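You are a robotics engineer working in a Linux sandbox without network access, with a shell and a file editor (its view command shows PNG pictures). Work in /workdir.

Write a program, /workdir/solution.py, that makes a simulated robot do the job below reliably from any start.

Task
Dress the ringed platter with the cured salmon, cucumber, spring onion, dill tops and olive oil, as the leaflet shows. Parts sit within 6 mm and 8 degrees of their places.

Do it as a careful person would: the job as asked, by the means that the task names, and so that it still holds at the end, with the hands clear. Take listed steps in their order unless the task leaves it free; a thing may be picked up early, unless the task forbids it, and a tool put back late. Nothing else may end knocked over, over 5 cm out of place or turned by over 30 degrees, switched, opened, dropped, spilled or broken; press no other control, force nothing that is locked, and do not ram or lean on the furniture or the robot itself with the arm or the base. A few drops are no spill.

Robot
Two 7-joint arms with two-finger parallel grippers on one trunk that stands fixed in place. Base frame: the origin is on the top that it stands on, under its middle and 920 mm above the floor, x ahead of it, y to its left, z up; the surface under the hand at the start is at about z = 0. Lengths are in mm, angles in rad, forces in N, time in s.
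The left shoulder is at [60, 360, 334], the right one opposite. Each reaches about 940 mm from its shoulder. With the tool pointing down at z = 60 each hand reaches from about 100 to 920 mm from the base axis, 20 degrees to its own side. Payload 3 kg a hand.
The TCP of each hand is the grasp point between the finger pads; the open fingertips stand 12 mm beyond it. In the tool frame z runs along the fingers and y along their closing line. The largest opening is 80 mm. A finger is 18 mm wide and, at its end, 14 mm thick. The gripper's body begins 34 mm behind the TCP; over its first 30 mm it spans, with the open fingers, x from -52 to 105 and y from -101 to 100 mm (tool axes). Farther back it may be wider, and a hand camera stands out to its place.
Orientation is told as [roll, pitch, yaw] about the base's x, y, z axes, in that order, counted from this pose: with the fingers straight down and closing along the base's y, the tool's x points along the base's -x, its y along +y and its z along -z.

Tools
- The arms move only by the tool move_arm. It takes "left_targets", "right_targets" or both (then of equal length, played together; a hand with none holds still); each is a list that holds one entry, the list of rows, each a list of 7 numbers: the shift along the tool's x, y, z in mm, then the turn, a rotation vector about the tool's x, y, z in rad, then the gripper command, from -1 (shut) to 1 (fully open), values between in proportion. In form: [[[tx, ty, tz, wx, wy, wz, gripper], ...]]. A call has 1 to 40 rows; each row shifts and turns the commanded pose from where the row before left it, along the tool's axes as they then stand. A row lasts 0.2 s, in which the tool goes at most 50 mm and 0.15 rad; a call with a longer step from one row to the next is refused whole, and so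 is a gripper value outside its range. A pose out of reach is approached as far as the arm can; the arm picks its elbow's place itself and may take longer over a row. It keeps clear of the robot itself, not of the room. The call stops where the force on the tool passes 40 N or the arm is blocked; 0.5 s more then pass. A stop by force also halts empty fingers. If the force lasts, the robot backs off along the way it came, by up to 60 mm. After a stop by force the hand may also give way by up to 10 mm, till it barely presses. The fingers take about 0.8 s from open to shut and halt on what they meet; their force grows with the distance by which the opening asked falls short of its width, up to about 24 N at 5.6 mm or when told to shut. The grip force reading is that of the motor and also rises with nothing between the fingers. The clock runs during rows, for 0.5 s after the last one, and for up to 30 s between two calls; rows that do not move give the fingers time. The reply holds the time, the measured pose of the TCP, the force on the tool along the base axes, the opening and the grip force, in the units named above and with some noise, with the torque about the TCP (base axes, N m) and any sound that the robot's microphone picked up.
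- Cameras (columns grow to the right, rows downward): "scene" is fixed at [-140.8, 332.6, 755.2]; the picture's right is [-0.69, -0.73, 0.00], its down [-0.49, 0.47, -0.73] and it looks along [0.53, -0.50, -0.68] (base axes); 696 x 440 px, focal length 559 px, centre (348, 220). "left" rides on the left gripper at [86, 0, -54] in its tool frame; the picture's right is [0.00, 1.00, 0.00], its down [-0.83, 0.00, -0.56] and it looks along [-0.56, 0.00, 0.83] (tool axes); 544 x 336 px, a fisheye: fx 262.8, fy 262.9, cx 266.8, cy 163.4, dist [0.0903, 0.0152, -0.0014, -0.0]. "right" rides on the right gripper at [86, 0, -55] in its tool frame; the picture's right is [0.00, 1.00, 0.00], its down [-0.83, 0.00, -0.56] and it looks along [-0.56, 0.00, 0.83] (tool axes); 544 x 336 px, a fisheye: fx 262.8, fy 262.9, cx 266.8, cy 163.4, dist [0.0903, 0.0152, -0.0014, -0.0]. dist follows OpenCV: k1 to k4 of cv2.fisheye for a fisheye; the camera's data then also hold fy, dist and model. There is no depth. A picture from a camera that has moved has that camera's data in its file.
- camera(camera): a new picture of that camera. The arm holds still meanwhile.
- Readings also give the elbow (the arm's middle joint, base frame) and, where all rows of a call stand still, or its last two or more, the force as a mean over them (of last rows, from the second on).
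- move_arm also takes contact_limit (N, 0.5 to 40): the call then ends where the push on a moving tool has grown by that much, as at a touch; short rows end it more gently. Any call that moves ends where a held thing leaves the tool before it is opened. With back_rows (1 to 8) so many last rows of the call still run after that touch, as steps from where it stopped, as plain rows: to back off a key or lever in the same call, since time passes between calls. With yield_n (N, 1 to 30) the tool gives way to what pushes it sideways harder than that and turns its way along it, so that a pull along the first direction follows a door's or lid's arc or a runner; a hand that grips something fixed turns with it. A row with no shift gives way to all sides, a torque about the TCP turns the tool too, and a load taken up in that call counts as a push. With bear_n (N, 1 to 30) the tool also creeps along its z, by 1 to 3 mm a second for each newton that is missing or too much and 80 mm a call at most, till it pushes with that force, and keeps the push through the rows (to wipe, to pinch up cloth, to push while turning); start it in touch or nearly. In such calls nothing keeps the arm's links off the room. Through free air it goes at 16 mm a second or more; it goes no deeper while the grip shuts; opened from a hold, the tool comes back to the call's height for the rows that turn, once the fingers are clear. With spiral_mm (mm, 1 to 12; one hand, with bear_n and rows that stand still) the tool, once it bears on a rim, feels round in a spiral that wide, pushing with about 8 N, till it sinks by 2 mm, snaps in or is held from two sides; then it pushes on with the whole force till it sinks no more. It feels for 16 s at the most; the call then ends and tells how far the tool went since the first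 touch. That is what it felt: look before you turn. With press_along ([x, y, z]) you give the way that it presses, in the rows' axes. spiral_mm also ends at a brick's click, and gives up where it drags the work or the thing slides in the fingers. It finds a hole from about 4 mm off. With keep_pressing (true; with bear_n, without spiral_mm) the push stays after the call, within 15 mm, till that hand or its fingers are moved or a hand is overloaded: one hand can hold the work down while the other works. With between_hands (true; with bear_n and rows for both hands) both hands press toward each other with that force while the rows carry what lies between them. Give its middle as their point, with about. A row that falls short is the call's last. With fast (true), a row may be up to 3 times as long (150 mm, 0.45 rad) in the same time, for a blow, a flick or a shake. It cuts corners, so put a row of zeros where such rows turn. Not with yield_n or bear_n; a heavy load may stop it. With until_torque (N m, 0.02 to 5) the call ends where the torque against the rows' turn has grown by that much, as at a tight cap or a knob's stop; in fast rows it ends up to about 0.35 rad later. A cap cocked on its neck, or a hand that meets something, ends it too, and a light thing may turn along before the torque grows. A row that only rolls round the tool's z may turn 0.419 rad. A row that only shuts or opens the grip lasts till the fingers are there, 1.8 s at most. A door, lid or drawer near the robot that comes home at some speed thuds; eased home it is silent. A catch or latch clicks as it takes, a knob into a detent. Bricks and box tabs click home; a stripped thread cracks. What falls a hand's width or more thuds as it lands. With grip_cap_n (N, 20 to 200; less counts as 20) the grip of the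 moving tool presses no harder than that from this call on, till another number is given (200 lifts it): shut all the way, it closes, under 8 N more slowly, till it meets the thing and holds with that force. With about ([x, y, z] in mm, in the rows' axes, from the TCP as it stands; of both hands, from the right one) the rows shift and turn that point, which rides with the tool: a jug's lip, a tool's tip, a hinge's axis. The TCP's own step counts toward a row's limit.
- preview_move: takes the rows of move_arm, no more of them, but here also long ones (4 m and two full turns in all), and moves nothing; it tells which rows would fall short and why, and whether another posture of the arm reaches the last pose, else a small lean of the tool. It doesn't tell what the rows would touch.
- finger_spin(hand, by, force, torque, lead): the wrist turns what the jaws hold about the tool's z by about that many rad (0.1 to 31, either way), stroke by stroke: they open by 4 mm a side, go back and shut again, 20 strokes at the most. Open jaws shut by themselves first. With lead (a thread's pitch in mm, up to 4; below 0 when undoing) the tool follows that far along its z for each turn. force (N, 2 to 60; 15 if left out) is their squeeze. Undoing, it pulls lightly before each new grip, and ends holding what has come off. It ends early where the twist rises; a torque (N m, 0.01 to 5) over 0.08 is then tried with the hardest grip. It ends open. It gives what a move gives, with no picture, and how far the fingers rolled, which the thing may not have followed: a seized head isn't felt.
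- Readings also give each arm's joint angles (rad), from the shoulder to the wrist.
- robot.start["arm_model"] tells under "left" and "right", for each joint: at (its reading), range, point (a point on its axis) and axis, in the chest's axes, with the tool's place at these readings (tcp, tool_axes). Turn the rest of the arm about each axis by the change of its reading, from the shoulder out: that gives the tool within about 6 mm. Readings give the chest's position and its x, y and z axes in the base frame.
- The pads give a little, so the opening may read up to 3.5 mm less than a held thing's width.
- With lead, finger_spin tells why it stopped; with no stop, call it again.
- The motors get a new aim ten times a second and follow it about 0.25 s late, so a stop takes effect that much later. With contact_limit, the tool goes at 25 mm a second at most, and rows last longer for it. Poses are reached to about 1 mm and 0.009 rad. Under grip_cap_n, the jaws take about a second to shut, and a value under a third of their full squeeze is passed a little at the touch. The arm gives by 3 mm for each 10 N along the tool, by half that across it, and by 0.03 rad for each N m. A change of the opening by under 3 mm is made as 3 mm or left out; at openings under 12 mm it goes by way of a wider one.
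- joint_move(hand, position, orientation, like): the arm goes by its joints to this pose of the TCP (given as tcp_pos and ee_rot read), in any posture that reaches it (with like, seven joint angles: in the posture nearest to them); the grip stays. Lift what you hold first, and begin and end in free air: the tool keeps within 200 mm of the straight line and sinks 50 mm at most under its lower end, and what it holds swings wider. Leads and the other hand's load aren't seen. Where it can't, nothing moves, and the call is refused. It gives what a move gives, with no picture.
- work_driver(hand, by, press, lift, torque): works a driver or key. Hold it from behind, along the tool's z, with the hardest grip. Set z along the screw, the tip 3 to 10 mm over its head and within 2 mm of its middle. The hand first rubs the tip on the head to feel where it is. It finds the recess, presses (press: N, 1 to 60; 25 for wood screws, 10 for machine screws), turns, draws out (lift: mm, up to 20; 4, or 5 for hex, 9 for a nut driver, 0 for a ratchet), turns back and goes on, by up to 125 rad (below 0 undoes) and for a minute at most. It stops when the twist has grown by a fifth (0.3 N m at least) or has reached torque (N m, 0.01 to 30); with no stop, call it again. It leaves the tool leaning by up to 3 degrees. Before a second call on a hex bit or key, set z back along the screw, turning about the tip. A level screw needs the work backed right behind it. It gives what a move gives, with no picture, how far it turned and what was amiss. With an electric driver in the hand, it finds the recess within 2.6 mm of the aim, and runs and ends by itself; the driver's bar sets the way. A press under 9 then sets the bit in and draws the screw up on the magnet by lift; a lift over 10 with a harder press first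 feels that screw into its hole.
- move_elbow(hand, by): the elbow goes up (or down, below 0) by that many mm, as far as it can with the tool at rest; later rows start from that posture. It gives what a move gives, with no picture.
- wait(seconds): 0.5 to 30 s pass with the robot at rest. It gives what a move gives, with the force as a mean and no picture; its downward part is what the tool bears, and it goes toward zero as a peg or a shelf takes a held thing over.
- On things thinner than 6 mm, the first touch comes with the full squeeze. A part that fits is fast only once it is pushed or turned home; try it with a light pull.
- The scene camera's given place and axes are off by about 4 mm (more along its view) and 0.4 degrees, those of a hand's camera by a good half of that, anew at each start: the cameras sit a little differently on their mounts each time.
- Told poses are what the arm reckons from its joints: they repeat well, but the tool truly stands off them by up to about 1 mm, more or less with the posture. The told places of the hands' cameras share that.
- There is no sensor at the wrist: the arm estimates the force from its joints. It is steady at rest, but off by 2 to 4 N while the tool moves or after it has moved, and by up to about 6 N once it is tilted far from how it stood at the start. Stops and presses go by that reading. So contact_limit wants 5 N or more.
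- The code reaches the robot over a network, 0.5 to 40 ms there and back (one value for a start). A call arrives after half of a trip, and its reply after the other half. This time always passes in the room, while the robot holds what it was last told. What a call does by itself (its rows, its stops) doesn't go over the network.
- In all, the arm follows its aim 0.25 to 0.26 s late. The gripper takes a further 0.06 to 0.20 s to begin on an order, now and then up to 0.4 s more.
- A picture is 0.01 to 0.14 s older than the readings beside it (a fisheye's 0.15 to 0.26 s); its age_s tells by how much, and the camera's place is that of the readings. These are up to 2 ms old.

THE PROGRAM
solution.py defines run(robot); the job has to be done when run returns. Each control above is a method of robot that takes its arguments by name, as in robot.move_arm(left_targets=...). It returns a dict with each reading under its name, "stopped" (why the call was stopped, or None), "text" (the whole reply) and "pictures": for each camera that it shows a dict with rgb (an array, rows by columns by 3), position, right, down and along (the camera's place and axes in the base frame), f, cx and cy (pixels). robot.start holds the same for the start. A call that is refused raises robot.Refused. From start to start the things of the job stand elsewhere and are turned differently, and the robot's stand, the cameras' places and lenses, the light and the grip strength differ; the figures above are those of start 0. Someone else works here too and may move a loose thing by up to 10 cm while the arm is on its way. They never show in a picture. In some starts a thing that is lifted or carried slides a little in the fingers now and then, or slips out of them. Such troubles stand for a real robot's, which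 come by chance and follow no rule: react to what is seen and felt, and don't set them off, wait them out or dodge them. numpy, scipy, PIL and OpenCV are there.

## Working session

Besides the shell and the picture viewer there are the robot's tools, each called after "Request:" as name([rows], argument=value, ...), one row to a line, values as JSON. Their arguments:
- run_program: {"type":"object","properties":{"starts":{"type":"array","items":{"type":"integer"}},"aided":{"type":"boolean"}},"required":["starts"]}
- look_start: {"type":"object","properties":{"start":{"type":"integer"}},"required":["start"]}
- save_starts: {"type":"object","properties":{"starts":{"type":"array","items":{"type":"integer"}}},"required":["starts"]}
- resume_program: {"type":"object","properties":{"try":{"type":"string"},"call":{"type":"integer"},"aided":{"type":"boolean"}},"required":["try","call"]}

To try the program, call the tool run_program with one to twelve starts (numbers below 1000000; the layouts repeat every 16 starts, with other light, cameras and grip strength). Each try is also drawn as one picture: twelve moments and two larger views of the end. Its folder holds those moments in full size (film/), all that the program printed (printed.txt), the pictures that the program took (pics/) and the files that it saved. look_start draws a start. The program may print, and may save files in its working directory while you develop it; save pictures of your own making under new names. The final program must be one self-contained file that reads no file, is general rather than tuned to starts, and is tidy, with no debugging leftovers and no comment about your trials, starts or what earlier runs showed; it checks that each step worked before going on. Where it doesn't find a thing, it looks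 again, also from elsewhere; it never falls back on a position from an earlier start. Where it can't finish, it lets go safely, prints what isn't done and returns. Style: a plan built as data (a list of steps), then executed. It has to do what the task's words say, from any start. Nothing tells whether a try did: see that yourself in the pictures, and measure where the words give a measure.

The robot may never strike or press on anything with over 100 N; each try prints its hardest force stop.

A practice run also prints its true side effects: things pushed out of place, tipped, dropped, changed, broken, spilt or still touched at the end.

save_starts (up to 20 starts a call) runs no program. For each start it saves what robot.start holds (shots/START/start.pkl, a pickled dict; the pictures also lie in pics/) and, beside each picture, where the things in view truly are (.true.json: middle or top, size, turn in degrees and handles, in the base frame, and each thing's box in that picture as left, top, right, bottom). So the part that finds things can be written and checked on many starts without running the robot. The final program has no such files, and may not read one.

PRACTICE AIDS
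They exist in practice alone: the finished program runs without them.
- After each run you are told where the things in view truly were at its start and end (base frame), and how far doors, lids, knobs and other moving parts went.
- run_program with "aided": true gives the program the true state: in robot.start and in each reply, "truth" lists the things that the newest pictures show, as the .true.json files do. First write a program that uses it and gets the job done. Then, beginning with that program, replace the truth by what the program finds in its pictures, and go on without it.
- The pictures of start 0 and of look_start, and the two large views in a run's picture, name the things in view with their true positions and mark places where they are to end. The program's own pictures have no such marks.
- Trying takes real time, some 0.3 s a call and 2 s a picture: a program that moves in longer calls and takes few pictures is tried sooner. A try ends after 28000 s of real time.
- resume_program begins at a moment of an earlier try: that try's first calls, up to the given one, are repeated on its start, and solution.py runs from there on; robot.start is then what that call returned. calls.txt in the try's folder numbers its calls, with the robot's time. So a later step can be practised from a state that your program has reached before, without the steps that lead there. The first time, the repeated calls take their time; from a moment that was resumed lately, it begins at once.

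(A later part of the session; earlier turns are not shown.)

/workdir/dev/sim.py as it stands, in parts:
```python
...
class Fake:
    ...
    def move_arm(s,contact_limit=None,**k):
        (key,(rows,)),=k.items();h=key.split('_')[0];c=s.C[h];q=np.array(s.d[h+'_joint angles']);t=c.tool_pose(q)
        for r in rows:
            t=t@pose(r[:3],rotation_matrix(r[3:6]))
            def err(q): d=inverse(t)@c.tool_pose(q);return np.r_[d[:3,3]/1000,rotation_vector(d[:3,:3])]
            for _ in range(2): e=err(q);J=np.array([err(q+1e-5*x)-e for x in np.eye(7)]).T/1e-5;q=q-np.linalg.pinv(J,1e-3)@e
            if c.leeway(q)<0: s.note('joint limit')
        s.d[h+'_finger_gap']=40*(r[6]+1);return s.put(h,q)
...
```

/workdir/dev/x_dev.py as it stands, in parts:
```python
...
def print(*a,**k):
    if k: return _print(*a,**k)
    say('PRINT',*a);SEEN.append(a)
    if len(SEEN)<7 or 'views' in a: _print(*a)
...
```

```bash
cd /workdir/dev; cat src/70_grasp.py src/85_cook.py
```

```text
# ---------------------------------------------------------------- choosing a grasp

FINGER_MARGIN, HAND_MARGIN = 1.0, 4.0

# A tool pose, the posture at the free point above it, and the way from that pose to that point.
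Approach = namedtuple("Approach", "tool posture way cost")
# Tool poses in a part's frame with their costs, and the openings that touch it and that pass it.
Holds = namedtuple("Holds", "frames costs width opening")
# How a hand takes a part, and for which goal.
Grasp = namedtuple("Grasp", "arm approach holds goal cost")


def side_holds(kind, span, width, spare, pitches, offsets):
    """Holds that close across a part's axis, between the two heights of `span`."""
    low, high = span
    pitch, height, offset = (grid.ravel() for grid in np.meshgrid(
        np.array(pitches) * DEG, np.arange(high + 6, low + 4, -2.7), offsets))
    frames = pose(np.c_[offset, 0 * offset, height], attitude(0, pitch))
    x, _, z = np.moveaxis(carried(inverse(frames), UP * np.arange(low, high + 1)[:, None]), -1, 0)
    contact = ((np.abs(x) < 8) & (z > -7.5) & (z < 10)).sum(-1)
    costs = 3 * ramp(contact, 15, 0) + np.abs(offset) / 5
    if kind.slender:
        costs += np.abs(height - (low + high) / 2) / 6
    hand = beads(HAND_CAPSULES)
    room = Part(kind, np.zeros(3), UP).distance(carried(frames, hand[:, :3])) - hand[:, 3]
    keep = (contact >= 6) & (room.min(-1) > 5)
    return Holds(frames[keep], costs[keep], width, width + spare)


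def seating_holds(kind):
    """Holds that leave a part's lower end free and in sight."""
    if kind.slender:
        return side_holds(kind, kind.handle, kind.width, 14.0, range(-54, 19, 6), range(-4, 5, 2))
    return side_holds(kind, kind.handle, kind.width, 10.0, range(-60, 61, 6), range(-8, 9, 4))


def handle_holds(kind):
    return side_holds(kind, kind.handle, kind.width, 10.0, range(-90, 91, 6), range(-8, 9, 4))


def stem_holds(kind):
    """Holds on the bare stem of a slender part."""
    height, radius = kind.outline[-1]
    return side_holds(kind, (height - 22, height), 2 * radius + 0.5, 6.5,
                      np.r_[-114:-41:12, 42:115:12], np.r_[-9.5:-3:1.5, 0, 3.5:10:1.5])


def end_holds(kind):
    """Holds that close on the two ends of a round part."""
    axes = np.array([[0, 1, 0], [0, 0, 1], [1, 0, 0.0]]).T
    shifts = np.array([(-short, aside, kind.height / 2 - 0.5)
                       for short in range(0, 13, 3) for aside in range(-9, 10, 3)])
    frames = np.concatenate([pose(shifts, axes), pose(shifts, axes @ turn(UP, np.pi))])
    return Holds(frames, 2 + norm(frames[:, :2, 3]) / 7, kind.height, kind.height + 10.0)


def centred(load):
    """A part in the tool frame, as the closing fingers have pushed it between them."""
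    height = np.clip((4 * UP - load.foot) @ load.axis, 0, load.kind.height)
    if abs(load.axis[1]) > 0.7:
        height = load.kind.height / 2
    return replace(load, foot=load.foot - load.at(height) * [0, 1, 0])


def clearance_costs(arm, tools, opening, but):
    """A cost for the narrowness round each tool pose; infinite where the hand does not fit."""
    costs = np.full(len(tools), np.inf)
    lowest = carried(tools, finger_points(opening))[..., 2].min(-1)
    fits = np.flatnonzero(lowest > FINGER_MARGIN)
    fits = fits[arm.column_gap(tools[fits]) > BODY_MARGIN - 3]
    if len(fits):
        fingers, body = arm.hand_gaps(tools[fits], opening, but)
        costs[fits] = np.where((fingers > FINGER_MARGIN) & (body > HAND_MARGIN),
                               1.2 * ramp(fingers, 4, 1) + 0.8 * ramp(body, 16, 4), np.inf)
    return costs


def find_approach(arm, tools, costs, opening, load_of, but, start=None):
    """The cheapest of the tool poses that the arm can reach in a straight move, or None.

    If the arm is to bring the load along, `start` is the posture that it comes from.
    """
    for q, index in arm.ranked_postures(tools, costs, EASY_POSTURE if start is None else start):
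        free = (arm.body_gap(q, arm.other.parked) > BODY_MARGIN) & (arm.link_gap(q) > 8)
        if start is not None:
            halfway = arm.chain.tool_pose(np.linspace(start, q, 5))
            free &= spill_room(halfway, load_of(tools[0])).min(0) > -1
        for posture, k in list(zip(q[free], index[free]))[::4]:
            tool, load = tools[k], load_of(tools[k])
            rise = unit(UP - tool[2, 1] * tool[:3, 1])
            for way in [rise] + [-tool[:3, 2]] * int(arm.column_gap(tool) < 80):
                lengths = np.arange(55, 140, 10)
                room = arm.travel_room(shifted(tool, way * lengths[:, None]), load, but)
                way = way * lengths[np.argmax(room > 0)]
                (track,), (good,) = arm.chain.follow(posture[None], way, 5)
                passing = shifted(tool, way * np.array([0.1, 0.25, 0.5, 0.75])[:, None])
                if (good and room.max() > 0
                        and arm.body_gap(track, arm.other.parked).min() > BODY_MARGIN
                        and np.isfinite(clearance_costs(arm, passing, opening, but)).all()):
                    strain = 3 * max(0.35 - arm.chain.leeway(track).min(), 0)
                    return Approach(tool, track[-1], way, costs[k] + strain)
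    return None


@dataclass
class Seat:
    """A goal: the part stands upright with its foot at a point."""
    foot: np.ndarray
    cost = 0.0

    def tools(self, arm, load, count=36):
        """Tool poses that bring the load there, and the cost of each.

        Those are cheap in which the two hands' cameras can look at it across each other.
        """
        upright = swing(DOWNWARD @ load.axis, UP) @ DOWNWARD
        rotations = turn(UP, np.arange(count) * 2 * np.pi / count) @ upright
        tools = pose(self.foot - rotations @ load.foot, rotations)
        watched_from = unit((arm.other.chain.shoulder - self.foot) * [1, 1, 0])
        crossing = np.abs(rotations[:, :, 1] @ watched_from)
        in_the_way = ramp(-rotations[:, :, 2] @ watched_from, 0.1, 0.6)
        return tools, lean_costs(tools) + 1.5 * ramp(crossing, 0.85, 0.3) + 3 * in_the_way


@dataclass
class Stopover:
    """A goal: the part stands or lies on a free spot, from where it is easier to take."""
    spots: np.ndarray
    standing: bool
    cost = 5.0

    def tools(self, arm, load, count=12):
        kind = load.kind
        leans = np.arange(-42, 43, 3) * DEG
        tilts = angle_between(attitude(0, leans) @ load.axis, UP)
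        resting = 0 if self.standing else (78 if kind is DILL else 90) * DEG
        fall = np.abs(tilts - resting)
        costs = np.where(fall < 22 * DEG, (fall / (12 * DEG)) ** 2 + (leans / 0.7) ** 2, np.inf)
        best = np.argsort(costs)[:4]
        rotations = attitude(np.arange(count)[:, None] * 2 * np.pi / count, leans[best])
        corners = np.vstack([circle(radius, height, 16)
                             for height, radius in kind.outline + kind.crown])
        corners = carried(pose(rotation=rotations) @ load.frame, corners)
        under = (rotations @ load.middle) * [1, 1, 0] + (corners[..., 2:].min(-2) - 0.7) * UP
        spots = self.spots[:count // 4]
        tools = pose(spots[:, None, None] - under, rotations)
        behind = carried(tools, load.at(180)[None])[..., 0, :] * [1, 1, 0] + 150 * UP
        room = np.minimum(arm.scene.leaflet_distance(behind), (behind - arm.chain.shoulder)[..., 0])
        costs = costs[best] + 0.3 * np.arange(len(spots))[:, None, None] + 3 * ramp(room, 170, 80)
        return tools.reshape(-1, 4, 4), costs.ravel()


def free_spots(arm, part):
    """Level spots with room all round that are handy for the arm, the best first."""
    scene = arm.scene
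    cells = map_points(0)[::3, ::3].reshape(-1, 3)
    cells[:, 2] = scene.support(cells)
    level = np.maximum(-map_lookup(scene.boards, cells), map_lookup(scene.bare, cells) - 10)
    room = [scene.rack_distance(cells), scene.leaflet_distance(cells)]
    room += [norm(cells[:, :2] - middle) - radius + 15 for middle, radius, _ in scene.discs()]
    room += [other.distance(cells + 15 * UP) for other in scene.parts if other is not part]
    room = np.min(room, 0)
    reach = norm((cells - arm.chain.shoulder)[:, :2])
    need = part.kind.height / 2 + 12
    score = np.minimum(room, 100) + np.minimum(level, need + 15) - np.abs(reach - 430) / 6
    score[(level < need) | (room < need + 12) | (reach < 270)] = -np.inf
    score[(cells[:, 0] < arm.chain.shoulder[0] + 130) | ~scene.in_work_area(cells)] = -np.inf
    spots = []
    while len(spots) < 3 and np.isfinite(score.max()):
        spots.append(cells[score.argmax()])
        score[norm(cells - spots[-1]) < 70] = -np.inf
    return np.reshape(spots, (-1, 3))


def find_delivery(arm, posture, load, opening, goal, but=()):
    """How the arm brings a load from that posture to the goal, or None."""
    tools, costs = goal.tools(arm, load)
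    costs = costs + clearance_costs(arm, tools, opening, but)
    return find_approach(arm, tools, costs, opening, lambda tool: load, but, posture)


def lean_costs(tools):
    return (angle_between(tools[..., :3, 2], -UP) / (45 * DEG)) ** 2


def find_grasp(arm, part, holds, goal):
    """How the arm takes the part so that it can bring it to the goal, or None."""
    level = unit(np.cross(UP, part.axis + [1e-6, 0, 0]))
    frame = pose(part.foot, np.c_[np.cross(level, part.axis), level, part.axis])
    spins = np.r_[-60:61:5, 120:241:5] if part.tilt > 60 * DEG else np.arange(0, 360, 15)
    tools = frame @ pose(rotation=turn(UP, spins * DEG)) @ holds.frames[:, None]
    costs = holds.costs[:, None] + lean_costs(tools) + 4 * np.abs(tools[..., 2, 1])
    costs[angle_between(tools[..., :3, 2], -UP) > 66 * DEG] = np.inf
    for tool in arm.shunned:
        if norm(tool[:3, 3] - part.middle) < part.kind.height:
            costs += 3 * ramp(np.abs(tools[..., :3, :3] - tool[:3, :3]).max((-1, -2)), 0.5, 0.1)

    def load_of(tool):
        return part.moved(inverse(tool))

    totals, opening = np.full(costs.shape, np.inf), holds.opening
    waiting = [k for k in np.argsort(costs.min(1)) if np.isfinite(costs[k].min())]
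    for _ in range(8):
        while waiting and costs[waiting[0]].min() < totals.min() + 1:
            k = waiting.pop(0)
            tried = np.isfinite(costs[k])
            taking = clearance_costs(arm, tools[k, tried], opening, [part])
            if np.isfinite(taking).any():
                ends, end_costs = goal.tools(arm, load_of(tools[k, 0]), 12)
                giving = end_costs + clearance_costs(arm, ends, opening, [part])
                totals[k, tried] = costs[k, tried] + taking + giving.min(initial=np.inf)
        approach = find_approach(arm, tools.reshape(-1, 4, 4), totals.ravel(), opening, load_of,
                                 [part])
        if approach is None:
            totals[:] = np.inf
        elif find_delivery(arm, approach.posture, load_of(approach.tool), opening, goal, [part]):
            return Grasp(arm, approach, holds, goal, approach.cost + goal.cost)
        else:
            axes = inverse(tools[:, 0])[:, :3, :3] @ part.axis
            totals[angle_between(axes, load_of(approach.tool).axis) < 8 * DEG] = np.inf
    return None


def plan_grasp(arms, part, seat):
    """The best way to take the part: straight to its seat, or else by way of a free spot."""
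    kind, best = part.kind, None
    any_side = handle_holds(kind)
    options = [(seating_holds(kind), None)]
    if kind.slender:
        options += [(stem_holds(kind), False), (any_side, False)]
    else:
        options += [(any_side, True)]
        options += [(any_side, False), (end_holds(kind), False)] * int(part.tilt > 45 * DEG)
    for holds, standing in options:
        for arm in arms:
            if best is None or best.cost > (3 if standing is None else Stopover.cost + 1):
                goal = seat if standing is None else Stopover(free_spots(arm, part), standing)
                grasp = find_grasp(arm, part, holds, goal)
                if grasp and (best is None or grasp.cost + 0.5 < best.cost):
                    best = grasp
        if best and best.goal is not seat or best and standing:
            break
    if best is None:
        raise Setback(f"no hand can take the {kind.name} where it is")
    return best
# ---------------------------------------------------------------- dressing the platter

# A part of this kind goes on that ring (None: the middle one), into that part, at that height.
Step = namedtuple("Step", "kind ring into level")
CUP_RINGS, CURL_RINGS = (0, 2, 4), (1, 3, 5)
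CUP_FLOOR = PLATTER_FLOOR + 9.0
PLAN = [
    Step(OIL, None, None, PLATTER_FLOOR),
    *(Step(CUP, ring, None, PLATTER_FLOOR) for ring in CUP_RINGS),
    *(Step(CURL, ring, None, PLATTER_FLOOR) for ring in CURL_RINGS),
    *(Step(SALMON, ring, CUP, CUP_FLOOR) for ring in CUP_RINGS),
    *(Step(ONION, ring, CURL, PLATTER_FLOOR) for ring in CURL_RINGS),
    *(Step(DILL, ring, SALMON, CUP_FLOOR) for ring in CUP_RINGS),
]
ATTEMPTS = 9
HOVER = 7.0   # how far above its receiver a part waits to be lined up


def describe(step):
    ring = "the middle ring" if step.ring is None else f"ring {step.ring + 1}"
    return f"the {step.kind.name} on {ring}"


class Cook:
    """Carries out the steps of the plan."""

    def __init__(self, robot):
        self.scene = Scene()
        self.arms = right, left = [Arm(robot, side, self.scene) for side in ("right", "left")]
        right.other, left.other = left, right
        self.lookout = Lookout(self.arms, self.scene)

    def is_done(self, step):
        return any(part.step == step for part in self.scene.parts)

    def receiver(self, step):
        return next((part for part in self.scene.parts
                     if part.step and part.step[:2] == (step.into, step.ring)), None)

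    def place(self, step):
        """Where the leaflet wants the foot of the step's part."""
        offset = 0 if step.ring is None else RING_CIRCLE * heading(step.ring * np.pi / 3)
        return carried(self.scene.platter, (offset + step.level * UP)[None])[0]

    def seat(self, step):
        """Where the foot has to go to enter its receiver."""
        receiver = self.receiver(step)
        if receiver is None:
            return Seat(self.place(step))
        return Seat(np.r_[receiver.at(receiver.kind.height)[:2], step.level])

    def carry_out(self, step):
        for _ in range(ATTEMPTS):
            if self.is_done(step) or step.into and not self.receiver(step):
                return
            try:
                holder = next((arm for arm in self.arms if arm.load), None) or self.fetch(step)
                self.deliver(holder, step)
            except Setback as setback:
                print(f"{describe(step)}: {setback}")
                self.notice_losses()
        self.empty_hands()
        if any(arm.load for arm in self.arms):
            raise Setback("a hand cannot get rid of its part")

    def fetch(self, step):
        """Get a part for the step into a hand that can seat it, and return that arm."""
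        seat = self.seat(step)
        near = seat.foot
        for _ in range(4):
            part = self.lookout.find(step.kind, near)
            part.failures += 1
            grasp = plan_grasp(self.arms, part, seat)
            self.take(part, grasp)
            if grasp.goal is seat:
                return grasp.arm
            near = self.put_down(grasp.arm, grasp.goal).middle
        raise Setback("it does not come to lie handy")

    def take(self, part, grasp):
        arm, scene, name = grasp.arm, self.scene, part.kind.name
        arm.take_the_floor()
        arm.travel(grasp.approach.posture)
        view, top = arm.look(), arm.tool
        seen, agreement = fit(part, [view], scene, LEVEL, [part])
        shift = (seen.middle - part.middle) * (agreement > FAIR_AGREEMENT)
        if is_gone(part, [view], scene) or norm(shift) > 3:
            raise Setback(f"the {name} is not where it was")
        target = shifted(grasp.approach.tool, shift)
        try:
            arm.set_gap(grasp.holds.opening)
            if arm.lower(target, grasp.approach.way, part.kind.radius + 25) > 2:
                raise Setback(f"the fingers met something on their way to the {name}")
            arm.squeeze(part.kind, grasp.holds.width)
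        except Setback:
            arm.shunned.append(target)
            arm.set_gap(grasp.holds.opening)
            arm.move(top)
            raise
        arm.load = centred(part.moved(inverse(shifted(arm.tool, -shift))))
        arm.opening = grasp.holds.opening
        scene.parts.remove(part)
        arm.move(top, pace=12.0)
        arm.check_grip()

    def bring(self, arm, goal):
        """Carry the load to the free point above the goal."""
        delivery = find_delivery(arm, arm.q, arm.load, arm.opening, goal)
        if delivery is None:
            raise Setback(f"the {arm.side} hand cannot set its part down as it holds it")
        arm.take_the_floor()
        arm.travel(delivery.posture)
        arm.check_grip()
        return delivery

    def let_go(self, arm, way):
        """Open the fingers, draw back, and enter the part in the scene."""
        part, arm.load = arm.load.moved(arm.tool), None
        self.scene.parts.append(part)
        arm.set_gap(arm.opening)
        arm.move(shifted(arm.tool, way), pace=12.0)
        arm.set_gap(80)
        return part

    def put_down(self, arm, goal):
        delivery = self.bring(arm, goal)
        arm.lower(delivery.tool, delivery.way, 20)
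        return self.let_go(arm, delivery.way)

    def deliver(self, arm, step):
        """Seat the load, with the other hand's camera watching, and check the result."""
        receiver = self.receiver(step)
        depth = (receiver.at(receiver.kind.height)[2] if receiver else RING_TOP) - step.level
        delivery = self.bring(arm, self.seat(step))
        watchers = self.post_watcher(arm, delivery, self.seat(step).foot + (depth + 10) * UP)
        target = delivery.tool
        try:
            for _ in range(4):
                target = self.line_up(arm, step, target, self.platter_views(watchers))
                change = inverse(delivery.tool) @ target
                if norm(change[:3, 3]) > 12 or norm(rotation_vector(change[:3, :3])) > 12 * DEG:
                    raise Setback("it has shifted in the fingers")
                hover = shifted(target, (depth + HOVER) * UP)
                if norm((hover - arm.tool)[:3, 3]) < 2:
                    break
                arm.move(hover, pace=12.0)
            short = arm.lower(target, UP, depth + HOVER)
            arm.check_grip()
            if short > 2.5:
                raise Setback(f"it stopped {short:.0f} mm above its seat")
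        except Setback:
            arm.move(shifted(delivery.tool, delivery.way), pace=12.0)
            raise
        self.verify(self.let_go(arm, delivery.way), step, self.platter_views(watchers))
        arm.take_the_floor()

    def post_watcher(self, arm, delivery, point):
        """Aim the other hand's camera at the point, from its own side. Returns who can see it."""
        watcher = arm.other
        side = unit((watcher.chain.shoulder - point) * [1, 1, 0])
        across = arm.tool[:3, 1] * np.sign(arm.tool[:3, 1] @ side)
        arm.claimed = arm.chain.follow(arm.q[None], -delivery.way, 2)[0][0]
        try:
            watcher.go_to_see(point, 240, 60 * DEG, (), [side + 0.7 * across])
        except Setback:
            return [arm]
        finally:
            arm.claimed = []
        return [arm, watcher]

    def platter_views(self, arms):
        """A picture from each of the hands, set right by the platter's rim."""
        views = [arm.look() for arm in arms]
        for arm, view in zip(arms, views):
            error = register(view, self.scene)
            arm.error = np.zeros(3) if error is None else error
        return views

    def line_up(self, arm, step, target, views):
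        """Measure the load and its receiver; return the tool pose near `target` that seats it."""
        scene, receiver = self.scene, self.receiver(step)
        arm.check_grip()
        tool = shifted(arm.tool, arm.error)
        held, agreement = fit(arm.load.moved(tool), views, scene, HELD)
        if agreement > 0.25:
            arm.load = held.moved(inverse(tool))
        rotation = swing(target[:3, :3] @ arm.load.axis, UP) @ target[:3, :3]
        return pose(self.seat(step).foot - rotation @ arm.load.foot - arm.error, rotation)

    def verify(self, part, step, views):
        found, agreement = fit(Part(part.kind, self.seat(step).foot, UP), views, self.scene, LEVEL, [part])
        if agreement > 0.25:
            part.foot, part.axis = found.foot, found.axis
        part.step = step

    def notice_losses(self):
        """Look for any part that has left the fingers."""
        for arm in self.arms:
            if arm.load and not arm.has_grip():
                fallen, arm.load = arm.load.moved(arm.tool), None
                arm.set_gap(80)
                with suppress(Setback):
                    self.lookout.search_round(fallen.middle)

    def empty_hands(self):
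        for arm in self.arms:
            for standing in (True, False):
                if arm.load and not (standing and arm.load.kind.slender):
                    with suppress(Setback):
                        self.put_down(arm, Stopover(free_spots(arm, arm.load), standing))

    def step_back(self):
        self.empty_hands()
        for arm in self.arms:
            with suppress(Setback):
                arm.take_the_floor()


def run(robot):
    cook = Cook(robot)
    try:
        cook.lookout.survey()
        for step in PLAN:
            cook.carry_out(step)
    except Setback as setback:
        print(f"Stopping: {setback}")
    cook.step_back()
    for step in PLAN:
        if not cook.is_done(step):
            print(f"Not done: {describe(step)}")
```

```bash
cd /workdir; cat > solution.py <<'EOF'
def run(robot):
    s=robot.start
    side='right'
    def g(*gaps,**k):
        d=robot.move_arm(**{side+'_targets':[[[0,0,0,0,0,0,x/40-1] for x in gaps]]},**k)
        print(gaps,k or '','t',d['time'],'gap',d[side+'_finger_gap'],'F',d[side+'_grip_force'],(d['stopped'] or '')[30:58],end=' | ');return d
    def o():
        robot.move_arm(**{side+'_targets':[[[0,0,0,0,0,0,34/40-1]]]});print()
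    for a in (26,25.5,25,25,25,24.5,24.5,24.5,25,26):
        g(a+3.1);g(a);o()
EOF
```

```text
(no output)
```

Request:
resume_program(try="012_start3", call=457)

```text
start 3: the program ran to its end; ended at 669 s after 30 calls; force stops 0; side effects: none; picture: runs/015_start3/film.png
truly, at the start (base frame, mm): ringed platter middle [346.0, -125.0, 7.0], turned -90.0 degrees; cucumber cup middle [424.0, 61.0, 13.0], turned 153.0 degrees; salmon roll middle [481.0, -317.0, 15.0], turned -171.0 degrees; dill top middle [588.0, 167.0, 6.0], turned -166.0 degrees; cucumber ribbon curl middle [432.0, 153.0, 14.0], turned -95.0 degrees; spring onion brush middle [495.0, 138.0, 37.0], turned -90.0 degrees; cucumber cup middle [212.0, 95.0, 21.0], turned -65.0 degrees; salmon roll middle [235.0, -407.0, 23.0], turned 20.0 degrees; dill top middle [359.0, 98.0, 6.0], turned -152.0 degrees; cucumber ribbon curl middle [313.0, 158.0, 19.0], turned -178.0 degrees; spring onion brush middle [495.0, 74.0, 37.0], turned -90.0 degrees; cucumber cup middle [212.0, 31.0, 21.0], turned -40.0 degrees; salmon roll middle [316.0, -367.0, 23.0], turned -130.0 degrees; dill top middle [356.0, 30.0, 6.0], turned -147.0 degrees; cucumber ribbon curl middle [175.0, -90.0, 14.0], turned -85.0 degrees; spring onion brush middle [495.0, 10.0, 37.0], turned -90.0 degrees
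truly, at the end (base frame, mm): ringed platter middle [346.0, -125.0, 7.0], turned -90.0 degrees; cucumber cup middle [413.0, -124.0, 22.0], turned 171.0 degrees; salmon roll middle [481.0, -319.0, 15.0], turned -167.0 degrees; dill top middle [588.0, 167.0, 6.0], turned -166.0 degrees; cucumber ribbon curl middle [278.0, -126.0, 23.0], turned -176.0 degrees; spring onion brush middle [495.0, 138.0, 37.0], turned -90.0 degrees; cucumber cup middle [313.0, -185.0, 22.0], turned 53.0 degrees; salmon roll middle [235.0, -407.0, 23.0], turned 20.0 degrees; dill top middle [359.0, 98.0, 6.0], turned -152.0 degrees; cucumber ribbon curl middle [380.0, -184.0, 23.0], turned 167.0 degrees; spring onion brush middle [495.0, 74.0, 37.0], turned -90.0 degrees; cucumber cup middle [312.0, -66.0, 22.0], turned -94.0 degrees; salmon roll middle [316.0, -367.0, 23.0], turned -130.0 degrees; dill top middle [356.0, 30.0, 6.0], turned -147.0 degrees; cucumber ribbon curl middle [381.0, -66.0, 23.0], turned -139.0 degrees; spring onion brush middle [495.0, 10.0, 37.0], turned -90.0 degrees
(29.1,)  t 640.2 gap 29.0 F 0.0  | (26,)  t 641.4 gap 24.8 F 2.7  | 
(28.6,)  t 643.2 gap 29.0 F 0.0  | (25.5,)  t 644.4 gap 24.8 F 2.4  | 
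(28.1,)  t 646.3 gap 28.0 F 0.0  | (25,)  t 647.2 gap 24.1 F 4.0  the held thing left the too | 
(28.1,)  t 649.0 gap 28.3 F 0.1  | (25,)  t 650.1 gap 24.5 F 3.6  the held thing left the too | 
(28.1,)  t 651.9 gap 28.7 F 0.0  | (25,)  t 653.1 gap 25.2 F 2.8  | 
(27.6,)  t 655.3 gap 27.6 F 1.0  | (24.5,)  t 656.3 gap 23.8 F 5.5  the held thing left the too | 
(27.6,)  t 658.2 gap 27.6 F 0.0  | (24.5,)  t 659.4 gap 23.4 F 6.0  the held thing left the too | 
(27.6,)  t 661.2 gap 27.6 F 0.6  | (24.5,)  t 662.1 gap 23.1 F 6.3  | 
(28.1,)  t 663.9 gap 28.3 F 0.1  | (25,)  t 664.8 gap 24.1 F 4.3  the held thing left the too | 
(29.1,)  t 666.6 gap 29.4 F 0.0  | (26,)  t 667.9 gap 24.8 F 3.0  |
```

```bash
cd /workdir; wc -c runs/*/printed.txt; ls runs/002* 
```

```text
 9803 runs/003_start0/printed.txt
15901 runs/004_start0/printed.txt
13434 runs/005_start7/printed.txt
 6406 runs/006_start10/printed.txt
 3003 runs/007_start0/printed.txt
  475 runs/008_start14/printed.txt
   34 runs/009_start0/printed.txt
   33 runs/009_start6/printed.txt
   34 runs/010_start16/printed.txt
   33 runs/010_start18/printed.txt
   34 runs/010_start19/printed.txt
   34 runs/010_start22/printed.txt
   34 runs/010_start23/printed.txt
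   34 runs/010_start24/printed.txt
   33 runs/010_start25/printed.txt
   34 runs/010_start27/printed.txt
   34 runs/010_start28/printed.txt
   34 runs/010_start30/printed.txt
 4656 runs/011_start3/printed.txt
 5259 runs/011_start5/printed.txt
  555 runs/012_start1/printed.txt
  498 runs/012_start3/printed.txt
  435 runs/012_start5/printed.txt
 1484 runs/013_start3/printed.txt
  633 runs/014_start3/printed.txt
  838 runs/015_start3/printed.txt
63785 total
pics
```

```bash
cd /workdir/dev; cat src/40_view.py src/52_fit.py src/54_detect.py
```

```text
# ---------------------------------------------------------------- pictures


class Lens:
    """A hand camera: its fisheye, its white, and how it sits against where it is said to sit."""

    def __init__(self, picture):
        self.focal = np.array([picture["f"], picture["fy"]])
        self.centre = np.array([picture["cx"], picture["cy"]])
        self.terms = [*picture["dist"][::-1], 1.0]
        self.correction = np.eye(4)
        self.white = None

    def project(self, points):
        across = np.maximum(np.hypot(points[..., 0], points[..., 1]), 1e-9)
        angle = np.minimum(np.arctan2(across, points[..., 2]), 1.8)
        bent = angle * np.polyval(self.terms, angle * angle)
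        return points[..., :2] * (bent / across)[..., None] * self.focal + self.centre


def camera_pose(picture):
    axes = np.array([picture["right"], picture["down"], picture["along"]]).T
    return pose(picture["position"], Rotation.from_matrix(axes).as_matrix())


def sample(image, spots):
    """The image's values at pixel places (..., 2)."""
    if image.ndim == 3:
        return np.stack([sample(image[..., k], spots) for k in range(3)], -1)
    return ndimage.map_coordinates(image, [spots[..., 1], spots[..., 0]], np.float32, order=1,
                                   mode="nearest")


def ramp(value, low, high):
    return np.clip((value - low) / (high - low), 0, 1)


def between(value, low, high, soft):
    return ramp(np.minimum(value - low, high - value), -soft, soft)


# Tests on red, green and blue, which are scaled so that the platter has 100 of each.
COLOURS = {
    "green": lambda r, g, b: ramp((1.15 * g - r - 0.15 * b - 0.6) / (g + 4), 0.02, 0.1) * (b < g),
    "red": lambda r, g, b: ramp((r - 1.55 * g) / (r + 5), 0.02, 0.16),
    "yellow": lambda r, g, b: between(r / (g + 0.5), 1.0, 1.3, 0.04)
    * ramp((b + 3) / (g + 0.5), 0.42, 0.28),
    "wood": lambda r, g, b: between(r / (g + 0.5), 1.14, 1.5, 0.04)
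    * between(b / (g + 0.5), 0.35, 0.9, 0.05) * ramp(g, 16, 26),
    "pale": lambda r, g, b: between(b / (r + 0.5), 0.75, 1.35, 0.06) * ramp(g, 25, 40),
    "white": lambda r, g, b: between(b / (r + 0.5), 0.8, 1.3, 0.06) * ramp(g, 50, 66),
    "grey": lambda r, g, b: between(b / (r + 0.5), 0.65, 1.4, 0.06) * ramp(g, 66, 50)
    * (1 - COLOURS["green"](r, g, b)),
    "blue": lambda r, g, b: ramp(b / (g + 3), 1.2, 1.6),
    "dark": lambda r, g, b: ramp(np.maximum(r, b), 32, 22) * (1 - COLOURS["green"](r, g, b)),
}


class View:
    """One picture of a hand camera, with the places where the robot itself is in the way."""

    def __init__(self, picture, lens, tool, gap, bodies):
        self.rgb, self.lens = np.asarray(picture["rgb"]), lens
        self.told = camera_pose(picture)
        self.masks = {}
        self.clear_depth = np.full(self.rgb.shape[:2], 5000, np.float32)
        hand = np.split(finger_points(gap), 2)
        hand += [np.array([(x, y + d, z) for x in (-20, 24) for d in (0, 20) for z in (-34, -50)])
                 for y in range(-100, 100, 20)]
        for ball in sorted(bodies, key=lambda ball: -norm(ball[:3] - self.eye)):
            sight = ball[:3] - self.eye
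            if angle_between(sight, self.told[:3, 2]) < 1.3:
                self.cover(carried(pose(ball[:3], swing(UP, sight)), circle(ball[3], 0, 16)),
                           norm(sight))
        for points in hand:
            self.cover(carried(tool, points), 0, margin=9)
        self.clear_depth[[0, 1, -2, -1]] = self.clear_depth[:, [0, 1, -2, -1]] = 0

    def cover(self, points, depth, margin=0):
        hull = cv2.convexHull(self.project(points).round().astype(np.int32))
        cv2.fillConvexPoly(self.clear_depth, hull, float(depth))
        cv2.polylines(self.clear_depth, [hull], True, float(depth), 2 * margin + 1)

    @property
    def frame(self):
        return self.told @ self.lens.correction

    @property
    def eye(self):
        return self.frame[:3, 3]

    def project(self, points):
        frame = self.frame
        return self.lens.project((points - frame[:3, 3]) @ frame[:3, :3])

    def shows(self, points, spots=None):
        """Whether each point is in the picture and not behind the robot."""
        spots = self.project(points) if spots is None else spots
        index = np.clip(spots.round().astype(int), 0, np.array(self.rgb.shape[1::-1]) - 1)
        return self.clear_depth[index[..., 1], index[..., 0]] > norm(points - self.eye)

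    def unexplained(self, scene, but=()):
        """An image that is 0 where the leaflet or a known part shows, and 1 elsewhere."""
        image = np.ones(self.rgb.shape[:2], np.uint8)
        cv2.fillPoly(image, [self.project(scene.leaflet_outline()).astype(np.int32)], 0)
        for part in set(scene.parts) - set(but):
            for low, high, radius in part.kind.bulk:
                points = np.vstack([circle(radius + 3, h, 16) for h in (low - 2, high + 3)])
                spots = self.project(carried(part.frame, points))
                if angle_between(part.middle - self.eye, self.told[:3, 2]) < 1.3:
                    cv2.fillConvexPoly(image, cv2.convexHull(spots.round().astype(np.int32)), 0)
        return image

    def pixel_size(self, point):
        return norm(point - self.eye) / self.lens.focal[0]

    def mask(self, colour):
        """How surely each pixel has the colour, from 0 to 1."""
        if colour not in self.masks:
            smooth = cv2.GaussianBlur(self.rgb.astype(np.float32), (0, 0), 0.8)
            r, g, b = np.moveaxis(smooth * (100 / self.lens.white), -1, 0)
            self.masks[colour] = COLOURS[colour](r, g, b).astype(np.float32)
        return self.masks[colour]


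def consensus(views, points, image_of, prior=0.0):
    """The mean, over the views that show each point, of an image made from each view."""
    total, weight = np.zeros(points.shape[:-1]), np.full(points.shape[:-1], prior + 1e-6)
    for view in views:
        spots = view.project(points)
        shown = view.shows(points, spots)
        total += shown * sample(image_of(view), spots)
        weight += shown
    return total / weight


def coloured(views, points, colour):
    return consensus(views, points, lambda view: view.mask(colour))
# ---------------------------------------------------------------- measuring a part

# How far a guess may be off: sideways, in height, in tilt; and how far to search for edges.
Doubt = namedtuple("Doubt", "sideways height tilt reaches")
ROUGH = Doubt(12.0, 4.0, 20 * DEG, (9, 6, 4, 2.5, 2))
CLOSE = Doubt(4.0, 4.0, 12 * DEG, (5, 3, 2))
LEVEL = Doubt(8.0, 0.02, 0.02 * DEG, (5, 3, 2))
HELD = Doubt(3.0, 3.0, 6 * DEG, (7, 5, 3, 2))
SOCKETED = Doubt(4.0, 0.02, 1 * DEG, (4, 2))
Edges = namedtuple("Edges", "points spots normals weights")


def silhouette(part, view):
    """Points of the part's frame that outline its colour in the view, and their pixel normals."""
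    points = np.vstack([circle(radius, height, 40) for height, radius in part.kind.outline])
    spots = view.project(carried(part.frame, points)).astype(np.float32)
    if part.kind is OIL:
        seen = [cv2.pointPolygonTest(spots[40:] if k < 40 else spots[:40], spot.tolist(), False) > 0
                for k, spot in enumerate(spots)]
        if sum(seen) < 8:
            return np.zeros((0, 3)), np.zeros((0, 2))
        points, spots = points[seen], spots[seen]
    hull = cv2.convexHull(spots, returnPoints=False)[:, 0]
    hull = np.r_[hull, hull[0]]
    way = np.r_[0, np.cumsum(norm(np.diff(spots[hull], axis=0)))]
    marks = np.linspace(0, way[-1], 72, endpoint=False)
    piece = np.searchsorted(way, marks, "right") - 1
    normals = unit(spots[hull[piece + 1]] - spots[hull[piece]])[:, ::-1] * [1, -1]
    points = np.stack([np.interp(marks, way, column) for column in points[hull].T], -1)
    real = points[:, 2] < (part.kind.outline[-1][0] - 0.1 if part.kind.slender else np.inf)
    return points[real], normals[real]


def colour_edges(part, view, reach):
    """Where the part's colour ends, searched across its expected outline."""
    points, normals = silhouette(part, view)
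    spots = view.project(carried(part.frame, points))
    size = view.pixel_size(part.middle)
    steps = np.arange(-int(2 * reach / size) - 8, int(2 * reach / size) + 9) / 2
    lines = spots[:, None] + steps[:, None] * normals[:, None]
    kernel = np.r_[np.ones(6), 0, -np.ones(6)] / 6
    fall = ndimage.correlate1d(sample(view.mask(part.kind.colour), lines), kernel, mode="nearest")
    best = (fall * (1 - 0.5 * (steps / steps[-1]) ** 2)).argmax(1)
    change = norm(ndimage.gaussian_filter1d(sample(view.rgb, lines), 1.2, axis=1, order=1))
    change = change ** 4 * np.exp(-((steps - steps[best, None] + 0.3) / 1.7) ** 2) + 1e-12
    spots = spots + ((change * steps).sum(1) / change.sum(1))[:, None] * normals
    return Edges(points, spots, normals, ramp(fall[np.arange(len(best)), best], 0.25, 0.6))


def rim_band(part, view, reach):
    """Where the bright rim on top of a cup or dish is seen."""
    height, radius, width = part.kind.rim
    outward = circle(1.0, 0, 48)
    steps = np.arange(-reach - width, reach + width + 0.01, 0.25)
    lines = view.project(carried(part.frame, outward[:, None] * (radius + steps)[:, None]
                                 + height * UP))
    level = np.sqrt(sample(view.rgb, lines) @ ([0.0, 0.4, 0.6] / view.lens.white))
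    rise = ndimage.gaussian_filter1d(level, 2.0, order=1, mode="nearest")
    half = round(2 * width)
    band = np.sqrt(np.maximum(rise[:, :-2 * half], 0) * np.maximum(-rise[:, 2 * half:], 0))
    band *= 1 - 0.5 * (steps[half:-half] / steps[half]) ** 2
    spots = lines[np.arange(len(lines)), half + band.argmax(1)]
    ring = lines[:, len(steps) // 2]
    along = unit(np.roll(ring, 1, 0) - np.roll(ring, -1, 0))
    return Edges(radius * outward + height * UP, spots, along[:, ::-1] * [1, -1],
                 ramp(band.max(1), 0.004, 0.015))


def seen_edges(part, view, scene, reach, but):
    """All edges of the part that nothing hides in the view."""
    found = [colour_edges(part, view, reach)]
    if part.kind.rim and angle_between(view.eye - part.at(part.kind.height), part.axis) < 62 * DEG:
        found.append(rim_band(part, view, reach))
    edges = Edges(*(np.concatenate(column) for column in zip(*found)))
    points = carried(part.frame, edges.points)
    clear = view.shows(points) & view.shows(points, edges.spots)
    clear &= ~scene.hides(points, view.eye, but)
    return Edges(*(column[clear] for column in edges))


def fit(guess, views, scene, doubt, but=()):
    """The part as the views show it, and the share of its edges that bear this out."""
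    scales = np.array([doubt.sideways, doubt.sideways, doubt.height, doubt.tilt, doubt.tilt])
    across = guess.frame[:3, :2]

    def changed(values):
        change = values * scales
        spin = rotation_matrix(across @ change[3:])
        return pose(guess.middle + change[:3], spin) @ pose(-guess.middle)

    def misses(values, seen):
        frame = changed(values)
        return np.concatenate([((view.project(carried(frame, edges.points)) - edges.spots)
                                * edges.normals).sum(-1) / blur for view, edges, blur in seen])

    values = np.zeros(5)
    for reach in doubt.reaches:
        part, seen = guess.moved(changed(values)), []
        back = inverse(changed(values)) @ part.frame
        for view in views:
            edges = seen_edges(part, view, scene, reach, but)
            blur = np.hypot(0.7, 0.6 / view.pixel_size(part.middle))
            seen.append((view, edges._replace(points=carried(back, edges.points)), blur))
        if sum(len(edges.points) for _, edges, _ in seen) < 12:
            return guess, 0.0
        weights = np.concatenate([edges.weights for _, edges, _ in seen])
        for _ in range(4):
            miss = misses(values, seen)
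            slopes = np.stack([misses(values + 0.01 * e, seen) - miss for e in np.eye(5)], 1) / 0.01
            trust = 0.2 * weights / (1 + (miss / (0.6 * reach)) ** 2)
            values = values - np.linalg.solve(slopes.T * trust @ slopes + np.eye(5),
                                              slopes.T * trust @ miss + values)
    agreement = weights * np.exp(-(misses(values, seen) / 2) ** 2)
    return guess.moved(changed(values)), agreement.mean()


def overlaps(parts, views, scene, but=()):
    """How well each of some accounts of one part covers the patch of its colour, from 0 to 1."""
    shared, joint = np.zeros(len(parts)), np.full(len(parts), 1e-6)
    for view in views:
        drawn = np.zeros((len(parts), *view.rgb.shape[:2]), np.uint8)
        for image, part in zip(drawn, parts):
            crown = [circle(radius, height, 12) for height, radius in part.kind.crown]
            for points in [silhouette(part, view)[0], np.reshape(crown, (-1, 3))]:
                points = carried(part.frame, points)
                points = points[scene.rack_distance(points) > -1]
                if len(points):
                    spots = (8 * view.project(points)).astype(np.int32)
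                    cv2.fillConvexPoly(image, cv2.convexHull(spots), 1, shift=3)
        size = view.pixel_size(parts[0].middle)
        window = cv2.dilate(drawn.max(0), np.ones((3, 3)), iterations=1 + int(9 / size))
        window = (window * view.unexplained(scene, but) > 0) & (view.clear_depth > 1000)
        seen, drawn = view.mask(parts[0].kind.colour)[window], drawn[:, window]
        shared += size * np.minimum(drawn, seen).sum(1)
        joint += size * np.maximum(drawn, seen).sum(1)
    return shared / joint
# ---------------------------------------------------------------- finding parts

VOXEL = 4.0
FAIR_AGREEMENT = 0.45


def carve(views, points, colour, scene):
    """How surely each point lies in something of the colour that is none of the known parts."""
    flat = points.reshape(-1, 3)
    hits, misses, open_ = np.zeros(len(flat)), np.zeros(len(flat)), np.arange(len(flat))
    for view in views:
        spots = view.project(flat[open_])
        shown = view.shows(flat[open_], spots)
        weight = sample(view.unexplained(scene), spots[shown])
        value = sample(cv2.dilate(view.mask(colour), np.ones((2, 2))), spots[shown] + 0.5)
        hits[open_[shown]] += weight * value
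        misses[open_[shown]] += weight * (1 - value)
        open_ = open_[misses[open_] < 3.5 + 2 * hits[open_]]
    return (hits / (hits + misses + 0.01) * ramp(hits, 1.0, 1.5)).reshape(points.shape[:-1])


def best_views(views, point, count=5):
    """Views that show the surroundings of the point from near by and from different sides."""
    around = point + circle(22, 0, 8)
    worth = np.array([view.shows(around).mean() ** 2 / view.pixel_size(point) for view in views])
    lines = np.array([view.eye - point for view in views])
    chosen = []
    while len(chosen) < count and worth.max() > 0.01:
        chosen.append(views[worth.argmax()])
        worth *= ramp(angle_between(lines, lines[worth.argmax()]), 0, 30 * DEG)
    return chosen


def face_colours(part, views, height, radii):
    """Colours on rings across the part at that height, from the view that faces them best."""
    outward = part.axis * np.sign(height - part.kind.height / 2)
    points = carried(part.frame, circle(np.array(radii)[:, None, None], height, 36))
    facing = [np.cos(angle_between(view.eye - part.middle, outward)) * view.shows(points).mean()
              for view in views]
    view = views[np.argmax(facing)]
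    return sample(view.rgb, view.project(points)) * 100 / view.lens.white


def paleness(part, views):
    """How pale the green on top of the part is: a cup's cut face is, a curl's skin is not."""
    r, g, b = np.moveaxis(face_colours(part, views, 25, (15, 17, 19, 21)), -1, 0)
    return np.median((b / (g + 5) * (b < 0.9 * g)).max(0))


def turned_round(part):
    return Part(part.kind, part.at(part.kind.outline[-1][0]), -part.axis)


def flat_end_down(part, views):
    """A lying salmon roll, with its foot at the end that is smooth."""
    roughness = [np.log(face_colours(part, views, height, (7, 9, 11))[..., 0] + 6).std()
                 for height, _ in part.kind.outline]
    return part if roughness[0] < roughness[1] else turned_round(part)


def settled(part, views, scene, but=()):
    """A part that seems to stand level or in the rack, taken as standing exactly so."""
    if part.kind.slender:
        if part.tilt < 25 * DEG:
            foot = np.r_[part.middle[:2], RACK_FLOOR]
            if scene.rack_distance(foot[None])[0] < 0:
                return fit(Part(part.kind, foot, UP), views, scene, SOCKETED, but)[0]
        return part
    ground = scene.support(part.foot[None])[0]
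    ends = np.array([part.foot, part.at(part.kind.height)])
    lying = np.r_[part.middle[:2], ground + part.kind.outline[0][1]]
    if abs(part.axis[2]) < 0.2 and norm(part.middle - lying) < 4 and not np.ptp(scene.support(ends)):
        axis = unit(part.axis * [1, 1, 0])
        return Part(part.kind, lying - axis * part.kind.height / 2, axis)
    level = np.ptp(scene.support(part.foot + circle(0.3 * part.kind.radius, 0, 8))) == 0
    if part.tilt > (10 if level else 6) * DEG or abs(part.foot[2] - ground) > 3.5:
        return part
    if scene.support(part.foot + circle(part.kind.radius - 2, 0, 16)).max() > ground:
        return part
    return fit(Part(part.kind, np.r_[part.middle[:2], ground], UP), views, scene, LEVEL, but)[0]


def round_part_at(middle, kind, views, scene):
    """The best account of a round part at about that place, and how well it agrees."""
    def attempt(kind, axis):
        return fit(Part(kind, middle - axis * kind.height / 2, axis), views, scene, ROUGH)

    part, agreement = attempt(kind, UP)
    if kind is CURL:
        cup, as_cup = attempt(CUP, UP)
        if paleness(part, views) + as_cup - agreement > 0.22:
            part, agreement = cup, as_cup
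    if kind is SALMON or part.kind is CURL and agreement < 0.55:
        lying = max((attempt(kind, axis) for axis in circle(1.0, 0, 8)[:4]), key=lambda f: f[1])
        if lying[1] > agreement + 0.04:
            part, agreement = lying
    if part.tilt > 130 * DEG:
        part = turned_round(part)
    return part, agreement


def find_round_parts(views, scene, points, kind):
    """Enter in the scene the parts of the kind's colour and size that it lacks."""
    filled = carve(views, points, kind.colour, scene) * scene.may_hold_part(points)
    sides = np.array([1.25 * kind.radius, 1.25 * kind.radius, 4 if kind is OIL else 16]) / VOXEL
    if kind is OIL:
        sides[:2] = 4
    solid = ndimage.uniform_filter(filled, sides.round()) > 0.68
    score = ndimage.gaussian_filter(filled, kind.radius / VOXEL / 2, mode="constant") * solid
    raised = points[..., 2] - scene.support(points[:, :, :1]) - kind.height / 2
    score *= np.where(np.abs(raised) < 6, 2, 1)
    while score.max() > 0:
        index = np.unravel_index(score.argmax(), score.shape)
        middle = points[index] - UP * (raised[index] if abs(raised[index]) < 6 else 0)
        score *= norm((points - middle) * [1, 1, 0.4]) > 1.3 * kind.radius
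        part, agreement = round_part_at(middle, kind, best_views(views, middle), scene)
        part.agreement = agreement
        if agreement > FAIR_AGREEMENT and scene.has_room_for(part):
            scene.parts.append(part)


def longest_streak(filled, points):
    """The two ends of the best filled straight line of voxels, or None."""
    seeds = np.argwhere(filled > 0.6)
    if not len(seeds):
        return None
    seeds = seeds[::1 + len(seeds) // 1500]
    rise = (np.arange(300) + 0.5) / 300
    ways = heading(2.4 * np.arange(300)) * np.sqrt(1 - rise ** 2)[:, None] + rise[:, None] * UP
    soft = 0.7 * filled + 0.3 * ndimage.gaussian_filter(filled, 1.0)

    def along(seed, way, steps):
        index = seed[..., None, :] + way[..., None, :] * steps[:, None]
        return ndimage.map_coordinates(soft, np.moveaxis(index, -1, 0), order=1)

    score = along(seeds[:, None], ways, np.linspace(-6.5, 6.5, 10)).mean(-1)
    k, j = np.unravel_index(score.argmax(), score.shape)
    if score[k, j] < 0.33:
        return None
    steps = np.arange(0, 14, 0.5)
    ends = [sign * steps[np.cumsum(along(seeds[k], sign * ways[j], steps) - 0.3).argmax()]
            for sign in (-1, 1)]
    return [points[tuple(seeds[k])] + VOXEL * end * ways[j] for end in ends]


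def find_parts_in_rack(views, scene, points):
    """Enter in the scene the parts in the holes of the rack that it lacks."""
    for foot in carried(scene.rack, np.array([(x, 0, RACK_FLOOR) for x in RACK_HOLES])):
        stalk = foot + circle(1.5, 0, 4) + UP * np.arange(26, 56, 3)[:, None, None]
        if (norm(points[..., 0, :] - foot).min() < 10 and scene.has_room_for(Part(ONION, foot, UP))
                and carve(views, stalk, "green", scene).mean() > 0.5):
            near = best_views(views, foot + 40 * UP)
            guesses = [fit(Part(kind, foot, UP), near, scene, SOCKETED)[0] for kind in (ONION, DILL)]
            cover = overlaps(guesses, near, scene)
            if cover.max() > 0.25:
                scene.parts.append(guesses[cover.argmax()])
                guesses[cover.argmax()].cover = cover


def find_slender_parts(views, scene, points):
    """Enter in the scene the onion brushes and dill tops that it lacks."""
    filled = carve(views, points, "green", scene) * scene.may_hold_part(points)
    while (ends := longest_streak(filled, points)) is not None:
        middle, axis = np.mean(ends, 0), unit(ends[1] - ends[0] + 1e-3 * UP)
        near = best_views(views, middle)
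        guesses = [Part(kind, head - way * (kind.height + 1), way) for kind in (ONION, DILL)
                   for head, way in zip(ends, (-axis, axis))]
        guesses = [fit(guess, near, scene, ROUGH)[0] for guess in guesses]
        guesses = [replace(guess, foot=guess.at(shift)) for guess in guesses
                   for shift in range(-32, 25, 4)]
        cover = overlaps(guesses, near, scene)
        part, agreement = fit(guesses[cover.argmax()], near, scene, CLOSE)
        part.cover = cover.reshape(4,-1).max(1)
        streak = Part(ONION, middle - axis * ONION.height / 2, axis)
        filled *= streak.distance(points) > 1
        part.agreement = agreement
        if agreement > FAIR_AGREEMENT and scene.has_room_for(part):
            scene.parts.append(part)
            left = filled > 0.1
            filled[left] = carve(views, points[left], "green", scene)


def find_parts(views, scene, low, high):
    """Enter in the scene all parts between two corners of the counter that it lacks."""
    points = np.stack(np.mgrid[low[0]:high[0]:VOXEL, low[1]:high[1]:VOXEL, 2:96:VOXEL], -1)
    known = len(scene.parts)
    for kind in (CURL, SALMON, OIL):
        find_round_parts(views, scene, points, kind)
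    if scene.rack is not None:
        find_parts_in_rack(views, scene, points)
    find_slender_parts(views, scene, points)
    for part in scene.parts[known:]:
        measure(part, views, scene)
    for part in scene.parts[known:][::-1]:
        if not scene.has_room_for(part):
            scene.parts.remove(part)


def is_gone(part, views, scene):
    """Whether a view has a free sight of where the part was, and does not show it there."""
    if part.kind.slender:
        core = np.array([part.at(h) for h in np.linspace(4, 0.85 * part.kind.height, 16)])
    else:
        height = part.kind.outline[0][0] + 3 if part.kind is OIL else 0.75 * part.kind.height
        core = carried(part.frame, circle(0.55 * part.kind.radius, height, 16))
    shares = []
    for view in views:
        free = view.shows(core) & ~scene.hides(core, view.eye, [part])
        if free.sum() > 5:
            mask = cv2.dilate(view.mask(part.kind.colour), np.ones((5, 5)))
            shares.append(sample(mask, view.project(core[free])).mean())
    return bool(shares) and np.mean(shares) < 0.6


def measure(part, views, scene):
    """Bring a part of the scene up to date, and tell whether the views bear it out."""
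    views = best_views(views, part.middle)
    found, agreement = fit(part, views, scene, CLOSE, [part])
    part.agreement = agreement
    if agreement < FAIR_AGREEMENT:
        return False
    found = settled(found, views, scene, [part])
    part.foot, part.axis = found.foot, found.axis
    return True
```

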